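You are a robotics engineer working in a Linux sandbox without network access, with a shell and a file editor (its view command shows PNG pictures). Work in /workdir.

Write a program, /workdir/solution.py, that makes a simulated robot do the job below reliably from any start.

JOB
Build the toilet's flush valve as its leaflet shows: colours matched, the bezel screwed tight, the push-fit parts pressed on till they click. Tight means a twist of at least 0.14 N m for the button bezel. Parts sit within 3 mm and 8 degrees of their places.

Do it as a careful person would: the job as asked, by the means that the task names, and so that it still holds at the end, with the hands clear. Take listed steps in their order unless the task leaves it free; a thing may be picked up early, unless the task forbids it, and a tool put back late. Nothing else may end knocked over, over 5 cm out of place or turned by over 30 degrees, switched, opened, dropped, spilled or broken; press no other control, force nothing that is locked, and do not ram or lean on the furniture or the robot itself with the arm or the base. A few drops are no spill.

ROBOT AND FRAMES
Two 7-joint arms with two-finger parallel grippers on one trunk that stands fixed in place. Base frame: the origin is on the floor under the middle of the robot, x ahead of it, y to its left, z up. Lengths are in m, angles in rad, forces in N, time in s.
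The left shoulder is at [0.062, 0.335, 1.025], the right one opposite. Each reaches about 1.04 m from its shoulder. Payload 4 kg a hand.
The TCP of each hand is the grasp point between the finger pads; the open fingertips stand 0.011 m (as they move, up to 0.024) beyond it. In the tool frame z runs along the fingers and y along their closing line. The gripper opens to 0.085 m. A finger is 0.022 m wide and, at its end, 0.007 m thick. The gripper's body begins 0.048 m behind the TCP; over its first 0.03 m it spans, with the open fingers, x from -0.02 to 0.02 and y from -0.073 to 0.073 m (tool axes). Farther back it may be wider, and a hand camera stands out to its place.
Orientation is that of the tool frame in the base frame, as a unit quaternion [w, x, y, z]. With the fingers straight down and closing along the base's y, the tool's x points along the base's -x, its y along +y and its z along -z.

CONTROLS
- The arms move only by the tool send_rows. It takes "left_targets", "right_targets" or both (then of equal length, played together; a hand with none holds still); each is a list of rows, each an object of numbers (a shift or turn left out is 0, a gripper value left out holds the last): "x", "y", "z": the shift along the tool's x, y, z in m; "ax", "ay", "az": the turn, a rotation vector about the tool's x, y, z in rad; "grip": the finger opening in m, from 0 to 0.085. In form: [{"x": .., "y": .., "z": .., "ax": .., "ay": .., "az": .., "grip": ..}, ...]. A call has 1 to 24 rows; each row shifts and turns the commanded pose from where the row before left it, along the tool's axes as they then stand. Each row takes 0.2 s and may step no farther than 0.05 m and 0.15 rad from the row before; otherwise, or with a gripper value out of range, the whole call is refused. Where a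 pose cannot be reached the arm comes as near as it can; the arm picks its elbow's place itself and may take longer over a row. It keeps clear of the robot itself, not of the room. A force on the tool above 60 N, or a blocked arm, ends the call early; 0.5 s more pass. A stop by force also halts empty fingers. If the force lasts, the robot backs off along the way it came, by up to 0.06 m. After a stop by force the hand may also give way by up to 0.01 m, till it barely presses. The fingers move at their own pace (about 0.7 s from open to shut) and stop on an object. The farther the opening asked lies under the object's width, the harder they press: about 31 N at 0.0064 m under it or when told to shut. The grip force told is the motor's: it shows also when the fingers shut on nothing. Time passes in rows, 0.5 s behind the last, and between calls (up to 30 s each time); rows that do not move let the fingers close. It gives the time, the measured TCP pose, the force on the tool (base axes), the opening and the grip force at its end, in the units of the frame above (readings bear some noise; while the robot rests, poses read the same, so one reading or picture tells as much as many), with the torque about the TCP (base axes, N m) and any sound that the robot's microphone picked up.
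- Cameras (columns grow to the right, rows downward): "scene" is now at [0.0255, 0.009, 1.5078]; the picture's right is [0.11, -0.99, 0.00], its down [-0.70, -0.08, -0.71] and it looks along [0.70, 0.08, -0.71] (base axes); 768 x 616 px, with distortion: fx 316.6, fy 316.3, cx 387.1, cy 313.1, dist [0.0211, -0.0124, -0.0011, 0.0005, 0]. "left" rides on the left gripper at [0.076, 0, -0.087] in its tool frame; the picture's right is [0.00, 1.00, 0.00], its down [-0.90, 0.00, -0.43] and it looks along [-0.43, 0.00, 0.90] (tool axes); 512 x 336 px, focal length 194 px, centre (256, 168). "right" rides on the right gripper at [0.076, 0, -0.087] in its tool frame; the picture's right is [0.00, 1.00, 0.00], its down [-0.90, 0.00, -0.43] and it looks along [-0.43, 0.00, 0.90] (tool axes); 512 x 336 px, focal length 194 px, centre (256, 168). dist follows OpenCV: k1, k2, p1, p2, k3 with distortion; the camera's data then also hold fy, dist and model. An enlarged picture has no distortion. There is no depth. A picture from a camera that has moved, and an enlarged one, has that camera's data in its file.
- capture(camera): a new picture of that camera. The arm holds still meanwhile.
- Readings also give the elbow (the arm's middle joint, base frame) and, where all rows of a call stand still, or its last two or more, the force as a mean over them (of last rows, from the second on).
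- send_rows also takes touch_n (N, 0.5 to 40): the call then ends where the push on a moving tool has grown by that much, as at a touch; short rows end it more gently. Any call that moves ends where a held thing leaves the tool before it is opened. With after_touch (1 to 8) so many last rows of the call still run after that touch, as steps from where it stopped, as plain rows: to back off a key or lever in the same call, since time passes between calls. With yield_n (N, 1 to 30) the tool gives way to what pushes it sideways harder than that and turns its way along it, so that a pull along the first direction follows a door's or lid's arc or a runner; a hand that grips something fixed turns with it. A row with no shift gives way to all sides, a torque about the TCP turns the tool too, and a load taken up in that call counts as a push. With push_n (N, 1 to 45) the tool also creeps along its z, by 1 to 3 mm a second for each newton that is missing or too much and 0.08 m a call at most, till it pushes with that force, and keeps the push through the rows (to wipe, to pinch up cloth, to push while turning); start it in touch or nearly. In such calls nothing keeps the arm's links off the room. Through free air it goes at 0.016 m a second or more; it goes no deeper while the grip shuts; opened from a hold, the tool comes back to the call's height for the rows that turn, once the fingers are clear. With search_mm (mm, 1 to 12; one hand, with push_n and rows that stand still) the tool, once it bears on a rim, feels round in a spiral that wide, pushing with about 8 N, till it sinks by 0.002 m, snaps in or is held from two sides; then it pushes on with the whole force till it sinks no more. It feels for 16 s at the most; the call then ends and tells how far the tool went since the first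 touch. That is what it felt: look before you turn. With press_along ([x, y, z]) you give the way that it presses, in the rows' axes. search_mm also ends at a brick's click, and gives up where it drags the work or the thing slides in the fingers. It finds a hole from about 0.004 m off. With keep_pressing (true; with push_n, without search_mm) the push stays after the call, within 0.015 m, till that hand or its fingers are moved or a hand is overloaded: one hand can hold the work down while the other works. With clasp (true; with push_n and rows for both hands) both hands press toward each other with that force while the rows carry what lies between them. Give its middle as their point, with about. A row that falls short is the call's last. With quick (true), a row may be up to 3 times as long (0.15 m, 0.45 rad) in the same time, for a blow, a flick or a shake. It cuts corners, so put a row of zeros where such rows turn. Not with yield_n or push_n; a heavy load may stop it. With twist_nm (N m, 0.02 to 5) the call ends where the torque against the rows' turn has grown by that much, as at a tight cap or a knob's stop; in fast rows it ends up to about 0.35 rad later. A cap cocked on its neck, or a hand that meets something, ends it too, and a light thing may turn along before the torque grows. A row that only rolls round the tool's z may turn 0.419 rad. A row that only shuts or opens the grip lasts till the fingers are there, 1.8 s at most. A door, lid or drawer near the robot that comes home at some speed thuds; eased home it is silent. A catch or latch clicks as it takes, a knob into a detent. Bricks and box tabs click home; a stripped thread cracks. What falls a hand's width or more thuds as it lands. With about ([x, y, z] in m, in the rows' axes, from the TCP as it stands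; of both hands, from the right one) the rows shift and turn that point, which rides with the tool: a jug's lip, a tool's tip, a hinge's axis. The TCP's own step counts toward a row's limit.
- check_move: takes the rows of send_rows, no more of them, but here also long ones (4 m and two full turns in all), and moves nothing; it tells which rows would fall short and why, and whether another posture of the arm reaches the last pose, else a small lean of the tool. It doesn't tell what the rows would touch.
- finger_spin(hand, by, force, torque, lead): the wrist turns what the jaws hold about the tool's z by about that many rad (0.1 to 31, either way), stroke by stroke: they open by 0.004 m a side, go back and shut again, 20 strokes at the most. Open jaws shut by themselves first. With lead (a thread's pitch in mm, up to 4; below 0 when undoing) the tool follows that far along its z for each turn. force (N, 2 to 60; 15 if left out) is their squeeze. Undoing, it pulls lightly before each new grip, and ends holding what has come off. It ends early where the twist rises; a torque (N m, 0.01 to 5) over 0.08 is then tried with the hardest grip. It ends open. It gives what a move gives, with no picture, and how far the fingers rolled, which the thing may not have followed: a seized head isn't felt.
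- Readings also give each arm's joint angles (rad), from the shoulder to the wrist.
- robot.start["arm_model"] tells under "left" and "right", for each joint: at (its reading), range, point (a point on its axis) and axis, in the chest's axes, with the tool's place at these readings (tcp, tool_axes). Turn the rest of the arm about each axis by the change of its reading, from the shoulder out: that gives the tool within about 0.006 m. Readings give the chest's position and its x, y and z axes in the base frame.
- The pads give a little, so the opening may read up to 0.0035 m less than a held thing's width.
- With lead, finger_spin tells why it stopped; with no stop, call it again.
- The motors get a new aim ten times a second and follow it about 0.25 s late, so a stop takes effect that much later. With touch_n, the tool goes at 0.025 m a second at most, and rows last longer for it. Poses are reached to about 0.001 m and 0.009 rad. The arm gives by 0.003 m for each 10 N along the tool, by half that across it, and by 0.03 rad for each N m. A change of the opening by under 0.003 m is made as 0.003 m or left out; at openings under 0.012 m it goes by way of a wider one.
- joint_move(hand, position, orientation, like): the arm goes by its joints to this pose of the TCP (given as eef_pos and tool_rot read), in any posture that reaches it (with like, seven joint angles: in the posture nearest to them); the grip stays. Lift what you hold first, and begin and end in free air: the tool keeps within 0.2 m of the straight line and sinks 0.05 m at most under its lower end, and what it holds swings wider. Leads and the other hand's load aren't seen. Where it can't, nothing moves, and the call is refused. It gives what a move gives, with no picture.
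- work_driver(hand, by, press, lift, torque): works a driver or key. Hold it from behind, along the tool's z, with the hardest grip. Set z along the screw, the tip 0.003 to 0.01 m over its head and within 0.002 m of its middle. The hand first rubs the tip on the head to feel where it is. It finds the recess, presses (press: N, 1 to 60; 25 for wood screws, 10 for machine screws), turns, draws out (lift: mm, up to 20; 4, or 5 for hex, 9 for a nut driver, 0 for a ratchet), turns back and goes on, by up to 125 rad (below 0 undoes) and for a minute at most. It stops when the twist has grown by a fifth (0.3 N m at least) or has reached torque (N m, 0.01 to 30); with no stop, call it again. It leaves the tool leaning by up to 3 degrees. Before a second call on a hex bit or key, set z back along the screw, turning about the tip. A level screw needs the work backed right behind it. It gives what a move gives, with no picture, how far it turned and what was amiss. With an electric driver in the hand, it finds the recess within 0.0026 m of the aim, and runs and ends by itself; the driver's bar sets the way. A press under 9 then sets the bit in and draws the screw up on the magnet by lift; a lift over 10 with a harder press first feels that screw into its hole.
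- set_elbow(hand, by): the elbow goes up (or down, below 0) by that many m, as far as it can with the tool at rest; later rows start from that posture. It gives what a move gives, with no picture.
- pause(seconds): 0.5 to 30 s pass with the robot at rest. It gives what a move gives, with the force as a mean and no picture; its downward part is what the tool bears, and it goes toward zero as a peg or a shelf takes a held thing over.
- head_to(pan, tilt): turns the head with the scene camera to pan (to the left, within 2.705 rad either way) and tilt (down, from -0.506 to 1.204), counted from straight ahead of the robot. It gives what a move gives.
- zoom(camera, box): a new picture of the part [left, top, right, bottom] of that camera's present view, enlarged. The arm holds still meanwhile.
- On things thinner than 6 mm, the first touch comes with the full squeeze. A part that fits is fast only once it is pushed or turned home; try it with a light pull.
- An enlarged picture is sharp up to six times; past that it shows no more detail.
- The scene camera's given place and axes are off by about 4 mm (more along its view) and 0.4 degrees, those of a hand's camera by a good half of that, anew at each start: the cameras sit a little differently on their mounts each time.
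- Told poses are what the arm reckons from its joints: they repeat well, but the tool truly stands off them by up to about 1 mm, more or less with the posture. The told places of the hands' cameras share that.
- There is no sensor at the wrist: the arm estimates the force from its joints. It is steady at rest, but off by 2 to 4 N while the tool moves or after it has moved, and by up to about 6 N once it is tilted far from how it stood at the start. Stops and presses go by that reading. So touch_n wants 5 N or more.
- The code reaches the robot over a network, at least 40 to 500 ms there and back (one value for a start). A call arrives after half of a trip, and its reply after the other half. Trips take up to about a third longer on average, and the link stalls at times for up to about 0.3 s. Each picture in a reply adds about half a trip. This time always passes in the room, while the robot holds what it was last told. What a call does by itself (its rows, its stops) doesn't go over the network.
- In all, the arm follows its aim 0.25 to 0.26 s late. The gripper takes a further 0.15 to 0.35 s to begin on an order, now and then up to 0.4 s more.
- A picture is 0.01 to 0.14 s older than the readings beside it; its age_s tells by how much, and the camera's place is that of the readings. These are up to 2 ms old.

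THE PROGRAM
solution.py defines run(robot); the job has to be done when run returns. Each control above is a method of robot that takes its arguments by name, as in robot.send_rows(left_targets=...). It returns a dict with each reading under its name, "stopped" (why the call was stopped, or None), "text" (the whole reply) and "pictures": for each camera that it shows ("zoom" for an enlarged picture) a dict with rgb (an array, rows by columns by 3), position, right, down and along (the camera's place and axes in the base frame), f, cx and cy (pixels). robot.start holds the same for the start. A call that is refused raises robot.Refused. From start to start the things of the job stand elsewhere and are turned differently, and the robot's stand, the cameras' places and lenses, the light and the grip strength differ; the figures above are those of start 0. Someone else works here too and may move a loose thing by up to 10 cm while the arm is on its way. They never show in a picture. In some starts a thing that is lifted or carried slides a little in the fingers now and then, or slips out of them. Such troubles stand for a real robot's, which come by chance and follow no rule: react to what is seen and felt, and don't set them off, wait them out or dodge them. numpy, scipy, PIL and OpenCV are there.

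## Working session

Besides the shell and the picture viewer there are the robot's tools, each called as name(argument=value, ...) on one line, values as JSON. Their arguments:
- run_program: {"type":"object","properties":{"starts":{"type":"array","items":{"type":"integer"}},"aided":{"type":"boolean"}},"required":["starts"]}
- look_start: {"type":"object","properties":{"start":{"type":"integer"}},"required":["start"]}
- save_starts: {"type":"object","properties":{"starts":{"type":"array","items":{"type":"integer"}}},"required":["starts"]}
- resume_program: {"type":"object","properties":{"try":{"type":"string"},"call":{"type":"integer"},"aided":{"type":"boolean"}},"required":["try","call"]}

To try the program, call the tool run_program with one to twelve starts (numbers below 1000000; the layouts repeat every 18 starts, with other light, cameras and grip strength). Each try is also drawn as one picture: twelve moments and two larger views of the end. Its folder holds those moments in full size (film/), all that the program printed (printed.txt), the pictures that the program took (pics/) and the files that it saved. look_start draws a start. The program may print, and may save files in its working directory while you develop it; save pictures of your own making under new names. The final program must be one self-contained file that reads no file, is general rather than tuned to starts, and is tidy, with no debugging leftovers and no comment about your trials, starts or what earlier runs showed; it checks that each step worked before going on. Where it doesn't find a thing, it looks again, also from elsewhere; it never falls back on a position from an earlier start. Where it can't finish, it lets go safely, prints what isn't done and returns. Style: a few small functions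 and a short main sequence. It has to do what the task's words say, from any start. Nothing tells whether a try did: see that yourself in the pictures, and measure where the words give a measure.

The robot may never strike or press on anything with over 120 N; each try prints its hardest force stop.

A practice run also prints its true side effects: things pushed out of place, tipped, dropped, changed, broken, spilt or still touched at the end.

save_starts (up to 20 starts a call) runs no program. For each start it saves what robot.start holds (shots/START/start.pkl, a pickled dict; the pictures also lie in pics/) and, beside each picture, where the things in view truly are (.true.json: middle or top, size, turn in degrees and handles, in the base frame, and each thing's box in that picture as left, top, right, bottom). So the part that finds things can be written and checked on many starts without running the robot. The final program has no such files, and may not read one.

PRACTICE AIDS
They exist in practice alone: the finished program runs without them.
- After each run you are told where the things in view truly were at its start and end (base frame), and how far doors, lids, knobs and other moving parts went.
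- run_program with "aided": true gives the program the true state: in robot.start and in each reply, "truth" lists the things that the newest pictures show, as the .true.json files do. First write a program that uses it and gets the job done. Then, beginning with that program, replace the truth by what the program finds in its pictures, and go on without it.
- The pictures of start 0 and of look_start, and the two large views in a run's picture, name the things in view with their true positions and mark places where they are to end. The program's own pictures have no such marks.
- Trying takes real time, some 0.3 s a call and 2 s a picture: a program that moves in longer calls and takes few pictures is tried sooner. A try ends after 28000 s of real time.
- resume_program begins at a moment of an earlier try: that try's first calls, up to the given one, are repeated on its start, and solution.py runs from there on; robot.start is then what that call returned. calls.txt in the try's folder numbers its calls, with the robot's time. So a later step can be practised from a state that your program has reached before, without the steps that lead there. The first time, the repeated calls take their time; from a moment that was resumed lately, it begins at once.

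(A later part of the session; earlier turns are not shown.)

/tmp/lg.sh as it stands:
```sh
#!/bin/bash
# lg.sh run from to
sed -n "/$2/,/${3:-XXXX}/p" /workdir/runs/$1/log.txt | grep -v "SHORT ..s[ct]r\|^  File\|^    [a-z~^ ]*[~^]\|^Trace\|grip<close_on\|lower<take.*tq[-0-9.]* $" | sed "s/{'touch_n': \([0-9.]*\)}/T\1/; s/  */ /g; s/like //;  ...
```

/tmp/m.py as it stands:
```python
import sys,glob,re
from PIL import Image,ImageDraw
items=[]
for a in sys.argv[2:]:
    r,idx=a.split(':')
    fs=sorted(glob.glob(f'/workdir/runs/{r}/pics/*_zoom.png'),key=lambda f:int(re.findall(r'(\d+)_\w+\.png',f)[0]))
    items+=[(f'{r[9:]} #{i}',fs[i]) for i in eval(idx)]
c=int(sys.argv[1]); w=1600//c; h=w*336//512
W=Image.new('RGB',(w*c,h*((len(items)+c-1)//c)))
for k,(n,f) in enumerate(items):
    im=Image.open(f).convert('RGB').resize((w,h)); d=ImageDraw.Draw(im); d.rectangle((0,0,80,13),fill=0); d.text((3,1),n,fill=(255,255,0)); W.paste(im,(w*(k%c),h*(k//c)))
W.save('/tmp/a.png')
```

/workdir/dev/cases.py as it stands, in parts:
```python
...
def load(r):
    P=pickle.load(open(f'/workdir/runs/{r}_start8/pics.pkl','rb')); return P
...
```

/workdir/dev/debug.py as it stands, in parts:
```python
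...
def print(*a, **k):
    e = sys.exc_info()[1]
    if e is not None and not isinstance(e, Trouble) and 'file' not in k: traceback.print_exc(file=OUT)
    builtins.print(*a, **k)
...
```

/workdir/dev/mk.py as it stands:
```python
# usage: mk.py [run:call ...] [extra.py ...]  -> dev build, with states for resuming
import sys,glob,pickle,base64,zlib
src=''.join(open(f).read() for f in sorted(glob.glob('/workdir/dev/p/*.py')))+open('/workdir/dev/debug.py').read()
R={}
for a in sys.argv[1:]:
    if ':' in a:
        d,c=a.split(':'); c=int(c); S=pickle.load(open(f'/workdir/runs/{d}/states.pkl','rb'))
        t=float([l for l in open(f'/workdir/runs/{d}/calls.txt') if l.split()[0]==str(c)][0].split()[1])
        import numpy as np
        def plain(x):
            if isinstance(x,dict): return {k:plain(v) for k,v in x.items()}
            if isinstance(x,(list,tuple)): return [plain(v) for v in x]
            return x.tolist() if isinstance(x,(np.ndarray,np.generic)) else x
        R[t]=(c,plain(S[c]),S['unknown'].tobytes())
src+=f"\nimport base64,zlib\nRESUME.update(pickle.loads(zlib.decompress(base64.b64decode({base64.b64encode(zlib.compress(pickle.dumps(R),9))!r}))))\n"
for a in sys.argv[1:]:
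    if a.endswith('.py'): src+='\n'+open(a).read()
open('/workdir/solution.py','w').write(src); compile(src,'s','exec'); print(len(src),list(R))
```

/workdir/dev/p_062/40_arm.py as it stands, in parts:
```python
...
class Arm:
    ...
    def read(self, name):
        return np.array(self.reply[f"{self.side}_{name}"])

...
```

run_program(starts=[21106,22115,23124,24133])

```text
start 21106: the program ran to its end; ended at 1481 s after 889 calls; force stops 0; side effects: none; picture: runs/065_start21106/film.png
truly, at the start (base frame, m): flush valve outlet middle [0.666, 0.045, 0.876], turned 171.0 degrees; seal washer middle [0.631, 0.303, 0.843], turned -82.0 degrees; lift piston middle [0.721, 0.401, 0.873], turned -82.0 degrees; blue float middle [0.683, -0.218, 0.854], turned -111.0 degrees; blue push rod middle [0.666, -0.312, 0.852], turned 132.0 degrees; green float middle [0.659, -0.15, 0.847], turned -90.0 degrees; green push rod middle [0.753, -0.276, 0.852], turned 162.0 degrees; valve cage middle [0.692, 0.495, 0.86], turned 68.0 degrees; valve head middle [0.608, 0.471, 0.849], turned -82.0 degrees; button bezel middle [0.648, 0.388, 0.841], turned 133.0 degrees; overflow tube middle [0.732, 0.317, 0.879], turned -82.0 degrees; overflow funnel middle [0.724, -0.148, 0.85], turned -90.0 degrees; float stop middle [0.71, -0.089, 0.834], turned 141.0 degrees; float stop middle [0.602, -0.215, 0.838], turned -90.0 degrees; large flush button middle [0.603, -0.274, 0.842], turned 83.0 degrees; small flush button middle [0.692, -0.358, 0.842], turned 153.0 degrees
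truly, at the end (base frame, m): flush valve outlet middle [0.666, 0.045, 0.876], turned 171.0 degrees; lift piston middle [0.666, 0.044, 0.904], turned -125.0 degrees; blue float middle [0.731, 0.005, 0.88], turned 22.0 degrees; blue push rod middle [0.676, 0.042, 0.976], turned 174.0 degrees; green float middle [0.739, 0.062, 0.873], turned 172.0 degrees; valve cage middle [0.666, 0.045, 0.908], turned 88.0 degrees; valve head middle [0.665, 0.045, 0.967], turned 169.0 degrees; button bezel middle [0.665, 0.045, 0.979], turned 160.0 degrees; overflow tube middle [0.587, 0.057, 0.906], turned -81.0 degrees; overflow funnel middle [0.587, 0.057, 0.959], turned -88.0 degrees; float stop middle [0.73, 0.006, 0.923], turned 36.0 degrees; large flush button middle [0.676, 0.042, 0.994], turned 73.0 degrees; small flush button middle [0.652, 0.047, 0.994], turned -124.0 degrees
The valve is built.

start 22115: the program ran to its end; ended at 2196 s after 1178 calls; force stops 0; side effects: none; picture: runs/065_start22115/film.png
truly, at the start (base frame, m): flush valve outlet middle [0.638, 0.054, 0.876], turned 98.0 degrees; seal washer middle [0.622, 0.279, 0.843], turned -86.0 degrees; lift piston middle [0.683, 0.36, 0.873], turned -142.0 degrees; blue float middle [0.613, -0.181, 0.854], turned 59.0 degrees; blue push rod middle [0.719, -0.32, 0.852], turned -90.0 degrees; green float middle [0.609, -0.26, 0.847], turned -149.0 degrees; green push rod middle [0.571, -0.311, 0.852], turned -16.0 degrees; valve cage middle [0.712, 0.455, 0.882], turned -86.0 degrees; valve head middle [0.588, 0.449, 0.849], turned 170.0 degrees; button bezel middle [0.609, 0.356, 0.841], turned -76.0 degrees; overflow tube middle [0.7, 0.265, 0.879], turned -92.0 degrees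; overflow funnel middle [0.724, -0.198, 0.85], turned -90.0 degrees; float stop middle [0.654, -0.132, 0.834], turned -104.0 degrees; float stop middle [0.674, -0.269, 0.838], turned 117.0 degrees; large flush button middle [0.582, -0.37, 0.842], turned -134.0 degrees; small flush button middle [0.686, -0.335, 0.842], turned -12.0 degrees
truly, at the end (base frame, m): flush valve outlet middle [0.638, 0.054, 0.876], turned 98.0 degrees; seal washer middle [0.639, 0.053, 0.86], turned -98.0 degrees; lift piston middle [0.639, 0.054, 0.904], turned -146.0 degrees; blue float middle [0.621, -0.019, 0.88], turned 157.0 degrees; blue push rod middle [0.64, 0.044, 0.976], turned -34.0 degrees; green float middle [0.676, -0.011, 0.873], turned -27.0 degrees; green push rod middle [0.636, 0.067, 0.976], turned 126.0 degrees; valve cage middle [0.638, 0.054, 0.908], turned -85.0 degrees; valve head middle [0.638, 0.053, 0.967], turned 96.0 degrees; button bezel middle [0.638, 0.053, 0.979], turned -95.0 degrees; overflow tube middle [0.627, 0.133, 0.906], turned -154.0 degrees; overflow funnel middle [0.627, 0.133, 0.959], turned -151.0 degrees; float stop middle [0.676, -0.011, 0.923], turned -123.0 degrees; float stop middle [0.621, -0.019, 0.923], turned 84.0 degrees; large flush button middle [0.64, 0.044, 0.994], turned -6.0 degrees; small flush button middle [0.636, 0.066, 0.994], turned 25.0 degrees
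green rod: it is not where it was seen
green rod: it is not where it was seen
green rod: it is nowhere to be seen
The valve is built.

start 23124: the program ran to its end; ended at 1922 s after 957 calls; force stops 0; side effects: none; picture: runs/065_start23124/film.png
truly, at the start (base frame, m): flush valve outlet middle [0.515, -0.033, 0.876], turned -129.0 degrees; seal washer middle [0.478, 0.187, 0.843], turned -91.0 degrees; lift piston middle [0.566, 0.248, 0.873], turned -42.0 degrees; blue float middle [0.574, -0.386, 0.854], turned -90.0 degrees; blue push rod middle [0.524, -0.396, 0.852], turned 40.0 degrees; green float middle [0.518, -0.24, 0.843], turned 100.0 degrees; green push rod middle [0.448, -0.415, 0.852], turned -109.0 degrees; valve cage middle [0.582, 0.356, 0.882], turned -91.0 degrees; valve head middle [0.48, 0.357, 0.849], turned -91.0 degrees; button bezel middle [0.479, 0.272, 0.841], turned -91.0 degrees; overflow tube middle [0.58, 0.186, 0.879], turned -91.0 degrees; overflow funnel middle [0.463, -0.23, 0.846], turned 86.0 degrees; float stop middle [0.526, -0.353, 0.838], turned -57.0 degrees; float stop middle [0.46, -0.367, 0.838], turned -39.0 degrees; large flush button middle [0.523, -0.507, 0.842], turned 0.0 degrees; small flush button middle [0.457, -0.502, 0.842], turned 165.0 degrees
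truly, at the end (base frame, m): flush valve outlet middle [0.515, -0.033, 0.876], turned -129.0 degrees; seal washer middle [0.515, -0.033, 0.86], turned -88.0 degrees; lift piston middle [0.516, -0.033, 0.904], turned -39.0 degrees; blue float middle [0.581, 0.004, 0.88], turned -146.0 degrees; blue push rod middle [0.523, -0.025, 0.976], turned 130.0 degrees; green float middle [0.537, 0.039, 0.873], turned -169.0 degrees; green push rod middle [0.507, -0.042, 0.976], turned -99.0 degrees; valve cage middle [0.515, -0.033, 0.908], turned -95.0 degrees; valve head middle [0.516, -0.033, 0.967], turned -133.0 degrees; button bezel middle [0.516, -0.033, 0.979], turned -118.0 degrees; overflow tube middle [0.465, -0.095, 0.906], turned -70.0 degrees; overflow funnel middle [0.465, -0.095, 0.959], turned 117.0 degrees; float stop middle [0.537, 0.039, 0.923], turned -25.0 degrees; float stop middle [0.581, 0.004, 0.923], turned -147.0 degrees; large flush button middle [0.523, -0.025, 0.994], turned 151.0 degrees; small flush button middle [0.507, -0.042, 0.994], turned 128.0 degrees
stop of the blue float: it is not where it was seen
The valve is built.

start 24133: the program ran to its end; ended at 1508 s after 875 calls; force stops 0; side effects: none; picture: runs/065_start24133/film.png
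truly, at the start (base frame, m): flush valve outlet middle [0.661, 0.098, 0.876], turned -174.0 degrees; seal washer middle [0.631, 0.324, 0.843], turned -87.0 degrees; lift piston middle [0.702, 0.39, 0.873], turned 102.0 degrees; blue float middle [0.667, -0.083, 0.85], turned 108.0 degrees; blue push rod middle [0.637, -0.247, 0.852], turned 159.0 degrees; green float middle [0.597, -0.086, 0.843], turned 178.0 degrees; green push rod middle [0.691, -0.295, 0.852], turned -143.0 degrees; valve cage middle [0.723, 0.5, 0.882], turned -87.0 degrees; valve head middle [0.63, 0.511, 0.849], turned -83.0 degrees; button bezel middle [0.613, 0.411, 0.841], turned -85.0 degrees; overflow tube middle [0.733, 0.33, 0.879], turned -87.0 degrees; overflow funnel middle [0.691, -0.222, 0.85], turned 176.0 degrees; float stop middle [0.595, -0.141, 0.838], turned -24.0 degrees; float stop middle [0.629, -0.205, 0.838], turned 46.0 degrees; large flush button middle [0.582, -0.283, 0.842], turned 22.0 degrees; small flush button middle [0.582, -0.183, 0.842], turned 62.0 degrees
truly, at the end (base frame, m): flush valve outlet middle [0.66, 0.098, 0.876], turned -174.0 degrees; seal washer middle [0.661, 0.098, 0.86], turned -87.0 degrees; lift piston middle [0.66, 0.097, 0.904], turned 100.0 degrees; blue float middle [0.733, 0.077, 0.88], turned 99.0 degrees; blue push rod middle [0.671, 0.098, 0.976], turned 167.0 degrees; green float middle [0.727, 0.132, 0.873], turned -175.0 degrees; green push rod middle [0.647, 0.096, 0.976], turned -114.0 degrees; valve cage middle [0.66, 0.098, 0.908], turned -93.0 degrees; valve head middle [0.66, 0.097, 0.967], turned -176.0 degrees; button bezel middle [0.66, 0.097, 0.979], turned -116.0 degrees; overflow tube middle [0.581, 0.09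, 0.906], turned -91.0 degrees; overflow funnel middle [0.581, 0.09, 0.959], turned -108.0 degrees; float stop middle [0.727, 0.132, 0.923], turned 4.0 degrees; float stop middle [0.733, 0.077, 0.923], turned -154.0 degrees; large flush button middle [0.671, 0.098, 0.994], turned 18.0 degrees; small flush button middle [0.647, 0.096, 0.994], turned 68.0 degrees
The valve is built.
```

```bash
cd /workdir; grep -h -A14 "== funnel" runs/054_*/log.txt | grep "PRESS\|rise\|in: " | cut -c1-220; ls runs/065_start22115/pics/*.png | wc -l; python - <<'EOF'
import glob,re,json
fs=sorted(glob.glob('/workdir/runs/065_start22115/pics/*_zoom.json'),key=lambda f:int(re.findall(r'(\d+)_\w+\.json',f)[0]))
print([(i,round(json.load(open(f))['position'][2],2)) for i,f in enumerate(fs) if 100<i<190])
EOF
```

```text
  in: True off [ 0.5  0.3 -0.8]
    [820] PRESS press_in_grip 11(-2,-0)z-0.1 16(-2,-1)z-0.3 16(-2,-1)z-1.1SNAP 4(-0,0)z-1.0
  in: True off [-0.3 -0.2 -0.4]
    [872] PRESS press_in_grip 6(-4,-3)z-0.1 9(-3,-1)z-0.3 13(-4,-2)z-0.5 14(-4,-1)z-1.9 18(-6,-3)z-2.1 18(-4,-4)z-3.5SNAP 2(-3,-1)z-3.4
  in: True off [ 0.1 -0.1 -0.2]
    [1011] PRESS press_in_grip 7(-2,-1)z-0.1 10(-4,-1)z-0.2 14(-3,-0)z-0.3 16(-4,-1)z-1.4SNAP 3(-3,-1)z-1.3
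  in: True off [ 0.3 -0.  -0.6]
    [936] PRESS press_in_grip 7(1,-1)z-0.1 10(0,-2)z-0.2 13(0,-1)z-0.3 16(0,-1)z-0.4 19(-1,-2)z-0.5 21(-2,-3)z-1.3SNAP 4(2,-1)z-1.2
  in: True off [ 0.4 -0.3 -0.6]
    [830] PRESS press_in_grip 6(-1,-1)z-0.1 11(-1,-1)z-0.3 16(-2,-0)z-0.6 16(-3,-1)z-4.3SNAP 2(-2,-1)z-4.2
282
[(101, 1.1), (102, 1.1), (103, 1.1), (104, 1.1), (105, 1.1), (106, 1.11), (107, 1.11), (108, 1.11), (109, 1.11), (110, 1.11), (111, 1.11), (112, 1.11), (113, 1.11), (114, 1.11), (115, 1.11), (116, 1.11), (117, 1.11), (118, 1.11), (119, 1.11), (120, 1.11), (121, 1.11), (122, 1.11), (123, 1.11), (124, 1.11), (125, 1.11), (126, 1.11), (127, 1.11), (128, 1.11), (129, 1.14), (130, 1.14), (131, 1.01), (132, 0.96), (133, 1.23), (134, 1.23), (135, 1.09), (136, 1.09), (137, 1.15), (138, 1.15), (139, 1.01), (140, 1.27), (141, 1.27), (142, 1.27), (143, 1.27), (144, 1.27), (145, 1.27), (146, 1.27), (147, 1.27), (148, 1.27), (149, 1.27), (150, 1.27), (151, 1.27), (152, 1.27), (153, 1.27), (154, 1.27), (155, 1.27), (156, 1.27), (157, 1.27), (158, 1.15), (159, 1.15), (160, 1.15), (161, 1.15), (162, 1.15), (163, 1.15), (164, 1.02), (165, 0.97), (166, 1.27), (167, 1.27), (168, 1.27), (169, 1.27), (170, 1.27), (171, 1.27), (172, 1.27), (173, 1.27), (174, 1.27), (175, 1.27), (176, 1.27), (177, 1.27), (178, 1.27), (179, 1.27), (180, 1.27), (181, 1.27), (182, 1.27), (183, 1.27), (184, 1.15), (185, 1.15), (186, 1.14), (187, 1.14), (188, 1.15), (189, 1.15)]
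```

```bash
cd /workdir; python /tmp/m.py 5 "065_start22115:[13,14,132,139,153,154,155,164,165,179,180,181,205,206,207,216,217,218,219,220]" "065_start21106:[34,-56,-34,-22,-2]"
```

```text
(no output)
```

View /tmp/a.png

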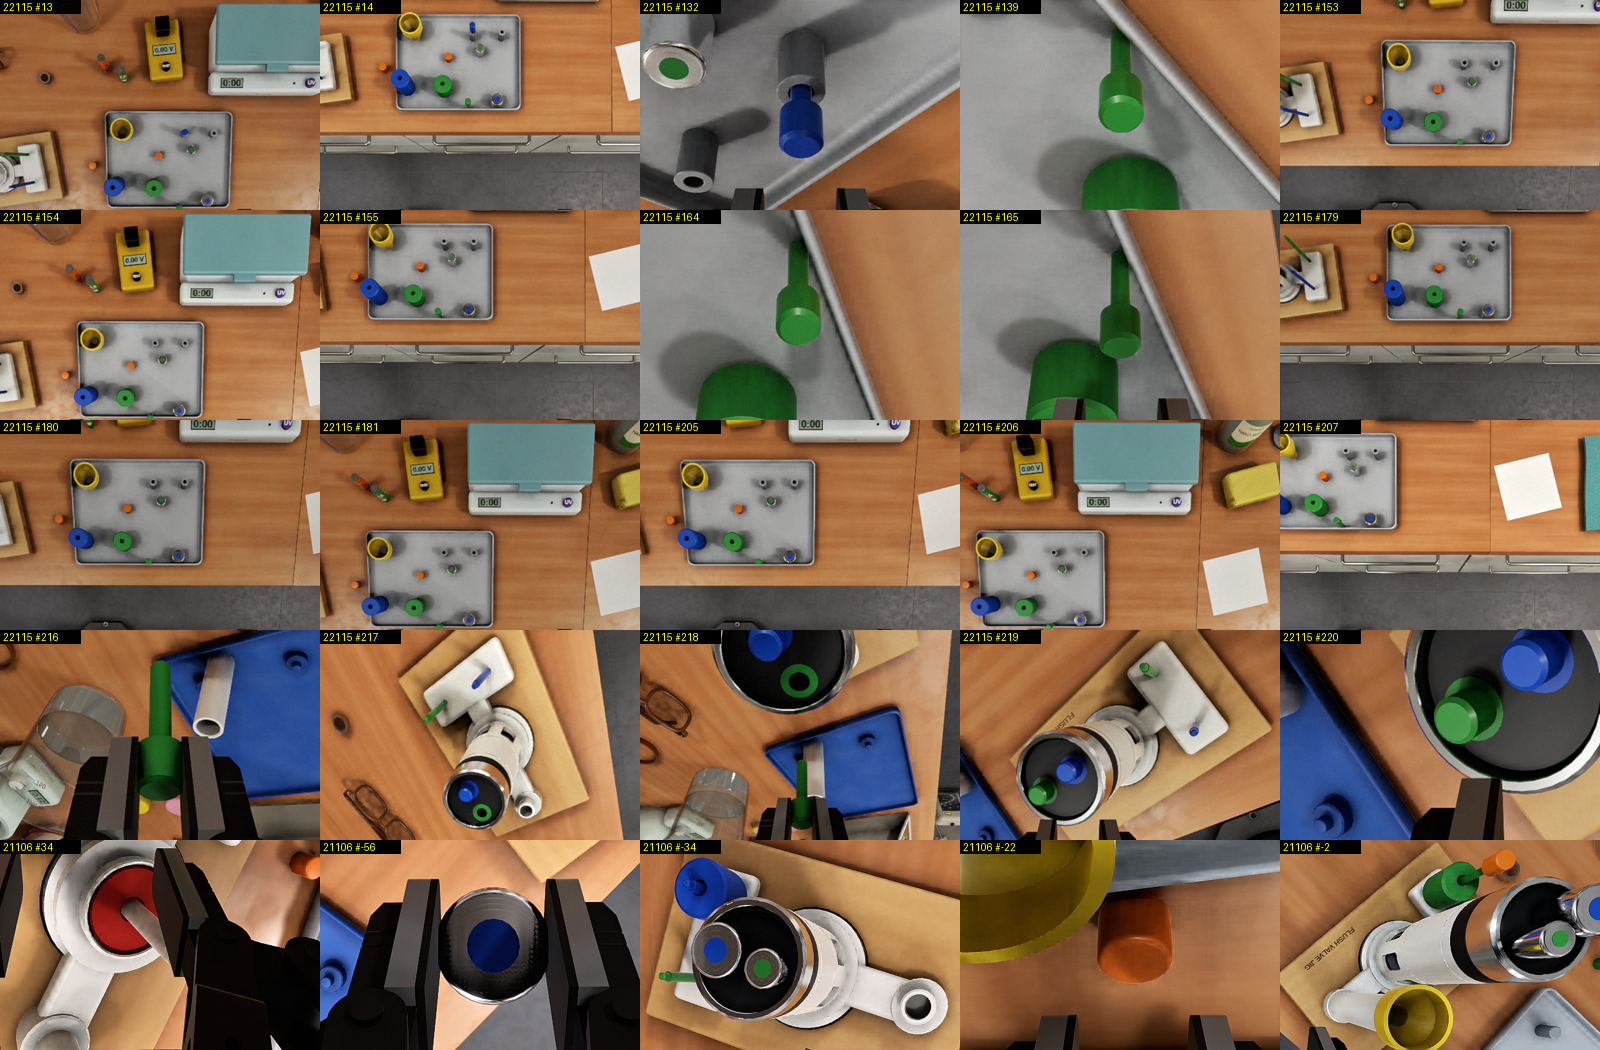

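```bash
cd /workdir; OMP_NUM_THREADS=1 python dev/mk.py
```

```text
92795 []
```

run_program(starts=[17070,22115], aided=true)

```text
start 17070: the program ran to its end; ended at 1677 s after 970 calls; force stops 0; side effects: none; picture: runs/066_start17070/film.png
truly, at the start (base frame, m): flush valve outlet middle [0.658, 0.196, 0.876], turned 16.0 degrees; seal washer middle [0.636, 0.383, 0.843], turned -90.0 degrees; lift piston middle [0.718, 0.471, 0.873], turned -20.0 degrees; blue float middle [0.698, -0.189, 0.854], turned 163.0 degrees; blue push rod middle [0.594, -0.132, 0.852], turned 132.0 degrees; green float middle [0.695, -0.033, 0.843], turned -99.0 degrees; green push rod middle [0.696, -0.314, 0.852], turned 92.0 degrees; valve cage middle [0.738, 0.553, 0.882], turned -90.0 degrees; valve head middle [0.636, 0.553, 0.849], turned -90.0 degrees; button bezel middle [0.636, 0.468, 0.841], turned -90.0 degrees; overflow tube middle [0.721, 0.356, 0.846], turned 92.0 degrees; overflow funnel middle [0.724, -0.098, 0.85], turned -90.0 degrees; float stop middle [0.67, -0.084, 0.838], turned 95.0 degrees; float stop middle [0.596, -0.035, 0.834], turned 88.0 degrees; large flush button middle [0.667, -0.277, 0.842], turned -127.0 degrees; small flush button middle [0.578, -0.2, 0.842], turned -78.0 degrees
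truly, at the end (base frame, m): flush valve outlet middle [0.658, 0.195, 0.876], turned 16.0 degrees; lift piston middle [0.658, 0.195, 0.904], turned -25.0 degrees; blue float middle [0.582, 0.203, 0.88], turned -108.0 degrees; blue push rod middle [0.648, 0.192, 0.976], turned 117.0 degrees; green float middle [0.598, 0.149, 0.873], turned -114.0 degrees; green push rod middle [0.671, 0.198, 0.976], turned 152.0 degrees; valve cage middle [0.658, 0.195, 0.908], turned -96.0 degrees; valve head middle [0.658, 0.195, 0.967], turned 12.0 degrees; button bezel middle [0.658, 0.195, 0.979], turned -100.0 degrees; overflow tube middle [0.735, 0.217, 0.906], turned 107.0 degrees; overflow funnel middle [0.735, 0.217, 0.959], turned -22.0 degrees; float stop middle [0.583, 0.203, 0.923], turned 106.0 degrees; float stop middle [0.598, 0.149, 0.923], turned 56.0 degrees; large flush button middle [0.648, 0.192, 0.994], turned -31.0 degrees; small flush button middle [0.671, 0.198, 0.994], turned -21.0 degrees
funnel: the left arm did not get there: stopped in row 2 (left hand): the held thing left the tool; the commanded pose is now the measured one
The valve is built.
MB 554 cpu 298 pics 201 last funnel

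start 22115: the program ran to its end; ended at 1577 s after 857 calls; force stops 0; side effects: none; picture: runs/066_start22115/film.png
truly, at the start (base frame, m): flush valve outlet middle [0.638, 0.054, 0.876], turned 98.0 degrees; seal washer middle [0.622, 0.279, 0.843], turned -86.0 degrees; lift piston middle [0.683, 0.36, 0.873], turned -142.0 degrees; blue float middle [0.613, -0.181, 0.854], turned 59.0 degrees; blue push rod middle [0.719, -0.32, 0.852], turned -90.0 degrees; green float middle [0.609, -0.26, 0.847], turned -149.0 degrees; green push rod middle [0.571, -0.311, 0.852], turned -16.0 degrees; valve cage middle [0.712, 0.455, 0.882], turned -86.0 degrees; valve head middle [0.588, 0.449, 0.849], turned 170.0 degrees; button bezel middle [0.609, 0.356, 0.841], turned -76.0 degrees; overflow tube middle [0.7, 0.265, 0.879], turned -92.0 degrees; overflow funnel middle [0.724, -0.198, 0.85], turned -90.0 degrees; float stop middle [0.654, -0.132, 0.834], turned -104.0 degrees; float stop middle [0.674, -0.269, 0.838], turned 117.0 degrees; large flush button middle [0.582, -0.37, 0.842], turned -134.0 degrees; small flush button middle [0.686, -0.335, 0.842], turned -12.0 degrees
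truly, at the end (base frame, m): flush valve outlet middle [0.638, 0.054, 0.876], turned 98.0 degrees; seal washer middle [0.638, 0.054, 0.86], turned -132.0 degrees; lift piston middle [0.639, 0.054, 0.904], turned -151.0 degrees; blue float middle [0.62, -0.019, 0.88], turned 148.0 degrees; blue push rod middle [0.639, 0.043, 0.976], turned -35.0 degrees; green float middle [0.675, -0.012, 0.873], turned -33.0 degrees; green push rod middle [0.637, 0.068, 0.976], turned 4.0 degrees; valve cage middle [0.638, 0.054, 0.908], turned -88.0 degrees; valve head middle [0.638, 0.054, 0.967], turned 94.0 degrees; button bezel middle [0.638, 0.054, 0.979], turned -118.0 degrees; overflow tube middle [0.627, 0.133, 0.906], turned -114.0 degrees; overflow funnel middle [0.627, 0.133, 0.959], turned -72.0 degrees; float stop middle [0.676, -0.011, 0.923], turned -124.0 degrees; float stop middle [0.621, -0.019, 0.923], turned 83.0 degrees; large flush button middle [0.639, 0.043, 0.994], turned 14.0 degrees; small flush button middle [0.637, 0.068, 0.994], turned 26.0 degrees
The valve is built.
MB 485 cpu 241 pics 177 last funnel
```

```bash
cd /workdir; /tmp/lg.sh 066_start17070 "== funnel" XXXX 330 | grep -v unwind; echo; /tmp/lg.sh 066_start22115 "== green rod" "== large" 170 | head -8; grep stock runs/066_start22115/log.txt
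```

```text
== funnel call 817 cpu 240
 plan 0.6 left aim[-0.87 0.6 -0. ] flaw 0.0 w0.042 
 pic170 look_over funnel 0.89 moved [ 0.4 0.3 -0. ] err[-0.3 0.5 -0.4] tilt 0.0/0
 plan 0.6 left aim[-0.87 0.6 -0. ] flaw 0.0 w0.042 
 pic171 look_over funnel 0.88 moved [-0.4 -0.2 -0. ] err[-0.7 0.3 -0.4] tilt 0.0/0
 pic172 see_load funnel 0.84 moved [ 0.4 0.3 -0.1] err[-0.6 0.1 -0.7] tilt 13.5/14
 pic173 see_jig jig 0.62 moved [0.3 0. 0. ] err[-0.7 0.7 0. ] tilt 0.0/0 yaw 15.8/16.0
 pic174 see_load funnel 0.82 moved [-0. -0.2 0. ] err[-0.4 0.2 -0.2] tilt 0.4/0
 pic174 line_up tube 0.71 moved [-0.3 -0.1 0. ] err[-1.1 0.4 -0.9] tilt 0.0/180
 slide_on seated z161.8 aim[0.1 0.6 0. ] mouth 10
 [844] t1455 lower<slide_on T10 z160.1 w41.3 f[-1.2 -1. 0.9] 
 in: True off [-0. -0.3 -1.6]
 [855] PRESS press_in_grip 4(-2,-1)z-0.1 8(-3,-1)z-0.1 12(-3,-1)z-0.2 14(-2,-1)z-0.5 16(-2,-2)z-0.8 18(-2,-1)z-0.9 18(-2,-0)z-3.4 19(-2,-2)z-7.4 21(-1,-1)z-7.7 18(-0,-1)z-13.2 2(-0,-2)z-12.8
 pic175 see_jig jig 0.62 moved [ 0. -0.4 0. ] err[-1. 0.2 0. ] tilt 0.0/0 yaw 16.3/16.0
 pic176 see_seated funnel 0.73 moved [ 0.4 0.3 -0.4] err[-0.8 0.9 1.2] tilt 0.2/0
 rise -0.4
 [866] t1482 lower<press_on_top T6.0 z174.9 w33.5 f[-0.3 -1.1 3.5] 
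 [877] PRESS press_on_top 6(-2,-1)z-0.2 9(-2,-1)z-0.3 12(-0,-1)z-0.4 15(-2,0)z-0.5 18(-2,-0)z-0.4 20(-2,-0)z-0.5 23(-3,-0)z-0.5 26(-2,-0)z-0.6 29(-3,-1)z-0.6 32(-2,-1)z-0.7 3(-1,1)z0.2
 [878] t1494 withdraw<press_on_top z191.8 w33.3 f[-0.6 -0.9 -0.7] stopped in row 2 (left hand): the held thing left the tool
 TROUBLE 878 ['withdraw', 'press_on_top', 'do'] the left arm did not get there: stopped in row 2 (left hand): the held thing left the tool
 pic195 see_jig jig 0.50 moved [ 0. -0.3 -0. ] err[-0.6 0.3 0. ] tilt 0.0/0 yaw 15.7/16.0
 pic196 see_seated funnel 0.66 moved [-0.3 -0.5 -0.4] err[ 0.1 -0.5 1.2] tilt 0.2/0
 rise -0.4
 stock err[-0.6 0.3 0. ] tilt 0.0/0 yaw 15.7/16.0 []
== funnel call 946 cpu 295
 pic197 see_jig jig 0.60 moved [-1.1 -0.1 0. ] err[-1.7 0.2 0. ] tilt 0.0/0 yaw 15.3/16.0
 pic198 see_seated funnel 0.77 moved [ 0.1 1.5 -1.5] err[-0.4 0.7 0. ] tilt 0.2/0
 rise -1.5
 [955] t1656 lower<press_on_top T6.0 z175.0 w33.5 f[-1.6 -0.4 2.9] 
 [961] PRESS press_on_top 6(-3,-0)z-0.2 9(-3,0)z-0.3 13(-3,-1)z-0.4 15(-3,-1)z-0.5 17(-3,-3)z-1.3 3(-2,-1)z-2.4
 pic199 see_jig jig 0.60 moved [0.8 0.7 0. ] err[-0.9 0.9 0. ] tilt 0.0/0 yaw 15.5/16.0
 pic200 see_seated funnel 0.76 moved [ 0.2 -0.6 -0.7] err[-0.7 -0.3 0.8] tilt 0.1/0
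 rise -0.7

== green rod call 513 cpu 149
 plan 2.3 right aim[-2.27 -0.45 -0. ] flaw 0.0 w0.012 
 pic112 look_over green rod 0.67 moved [ 1.2 -0. 0. ] err[ 0.8 0.6 -0.4] tilt 0.0/0
 plan 2.3 right aim[-2.27 -0.45 -0. ] flaw 0.0 w0.012 
 pic113 look_over green rod 0.64 moved [0.1 0.2 0. ] err[ 0.9 0.8 -0.4] tilt 0.0/0
 pic114 see_load green rod 0.68 moved [ 0.3 -0.2 0.1] err[ 0.4 1. -0.7] tilt 13.8/13
 pic115 see_jig jig 0.58 moved [-0.2 0.3 0. ] err[-0.2 0.9 0.1] tilt 0.0/0 yaw 98.5/98.0
 pic116 see_load green rod 0.57 moved [0.1 0.4 0.3] err[ 0.8 1.8 -0.2] tilt 3.0/3
  stock err[0.  0.1 0.1] tilt 0.0/0 yaw 98.3/98.0 []
```

```bash
cd /workdir; /tmp/lg.sh 066_start17070 "== tube" "== funnel" 300 | grep -v unwind; python - <<'EOF'
import glob,re
for f in sorted(glob.glob('/workdir/runs/*/log.txt')):
    s=open(f).read()
    if '== funnel' not in s: continue
    t=s[s.index('== funnel'):]; u=s[s.index('== tube'):s.index('== funnel')] if '== tube' in s else ''
    m=re.findall(r'line_up tube.*tilt [\d.]+/(\d+)',t)
    print(f.split('/')[3],m[:1],'tube',len(re.findall('SNAP|heard: snap',u)),'funnel',len(re.findall('SNAP|heard: snap',t)),end=' | ')
EOF
```

```text
== tube call 760 cpu 216
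 plan 0.7 left aim[ 0.04 0.07 -0. ] flaw 0.2 w0.028 RELAY
 pic161 look_over tube 0.76 moved [ 0.3 -0.1 0. ] err[0. 0. 0.4] tilt 91.2/90
 plan 1.2 left aim[ 0.04 0.09 -0. ] flaw 0.2 w0.028 RELAY
 pic162 look_over tube 0.81 moved [0.4 0.1 0. ] err[0.5 0.1 0.4] tilt 91.0/90
 [776] t1334 lower<set_down T6.0 z41.2 w28.0 f[-0.6 -0.8 3. ] 
 plan 3.3 left aim[-2.36 -0.52 0. ] flaw 0.0 w0.028 
 pic163 look_over tube 0.79 moved [-0.5 -0.5 -0.3] err[-0.8 0.4 -0.1] tilt 90.4/90
 plan 3.5 left aim[-2.35 -0.53 0. ] flaw 0.0 w0.028 
 pic164 look_over tube 0.73 moved [-0.2 0.1 -0.1] err[-1. 0.5 -0.2] tilt 90.1/90
 pic165 see_load tube 0.64 moved [-0.4 0.6 0.4] err[-0.9 -0.5 0.2] tilt 53.0/127
 pic166 see_jig jig 0.53 moved [ 0.1 -0.3 0. ] err[-0.9 0.7 0. ] tilt 0.0/0 yaw 15.9/16.0
 pic167 see_load tube 0.72 moved [-0.1 0.3 -0.1] err[-0.3 0.4 -0.3] tilt 0.2/180
 pic167 line_up jig 0.55 moved [ 0.2 0.1 -0. ] err[-0.7 0.8 0. ] tilt 0.0/0 yaw 15.9/16.0
 slide_on seated z124.7 aim[-1.29 1.04 -0.01] mouth 16
 [805] t1388 lower<slide_on T10 z126.5 w28.0 f[-2.1 0. 5.4] 
 in: True off [-0.1 -0.2 1.9]
 [810] PRESS press_in_grip 9(-3,1)z-0.1 12(-2,1)z-0.3 16(-4,2)z-0.4 17(-4,1)z-1.5SNAP 5(-3,1)z-1.4
 pic168 see_jig jig 0.57 moved [-0.3 -0.1 0. ] err[-1. 0.6 0. ] tilt 0.0/0 yaw 15.6/16.0
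 pic169 see_seated tube 0.73 moved [0. 0.4 0. ] err[-1. 0.5 -0.9] tilt 0.1/180
 rise 0.0
== funnel call 817 cpu 240
030_start8 ['0'] tube 1 funnel 1 | 032_start3 ['0'] tube 1 funnel 1 | 039_start14 ['0'] tube 1 funnel 1 | 039_start4 ['180'] tube 1 funnel 2 | 039_start5 ['0'] tube 1 funnel 1 | 040_start14 ['0'] tube 1 funnel 1 | 041_start0 ['0'] tube 1 funnel 1 | 041_start10 ['0'] tube 1 funnel 1 | 041_start17 ['0'] tube 1 funnel 1 | 041_start9 ['0'] tube 1 funnel 1 | 047_start20 ['0'] tube 1 funnel 1 | 047_start25 ['0'] tube 1 funnel 1 | 047_start29 ['0'] tube 1 funnel 1 | 047_start31 ['0'] tube 1 funnel 1 | 047_start48 ['0'] tube 1 funnel 1 | 048_start19 ['0'] tube 1 funnel 1 | 048_start21 ['0'] tube 1 funnel 1 | 048_start22 ['0'] tube 1 funnel 1 | 048_start23 ['0'] tube 1 funnel 1 | 048_start42 ['180'] tube 1 funnel 0 | 050_start26 ['0'] tube 1 funnel 1 | 050_start32 ['0'] tube 1 funnel 1 | 050_start52 ['0'] tube 1 funnel 1 | 053_start33 ['0'] tube 1 funnel 1 | 054_start102 ['0'] tube 1 funnel 1 | 054_start103 ['0'] tube 1 funnel 1 | 054_start104 ['0'] tube 1 funnel 1 | 054_start33 ['0'] tube 1 funnel 1 | 054_start84 ['0'] tube 1 funnel 1 | 066_start17070 ['180'] tube 1 funnel 0 | 066_start22115 ['0'] tube 1 funnel 1 | 
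```

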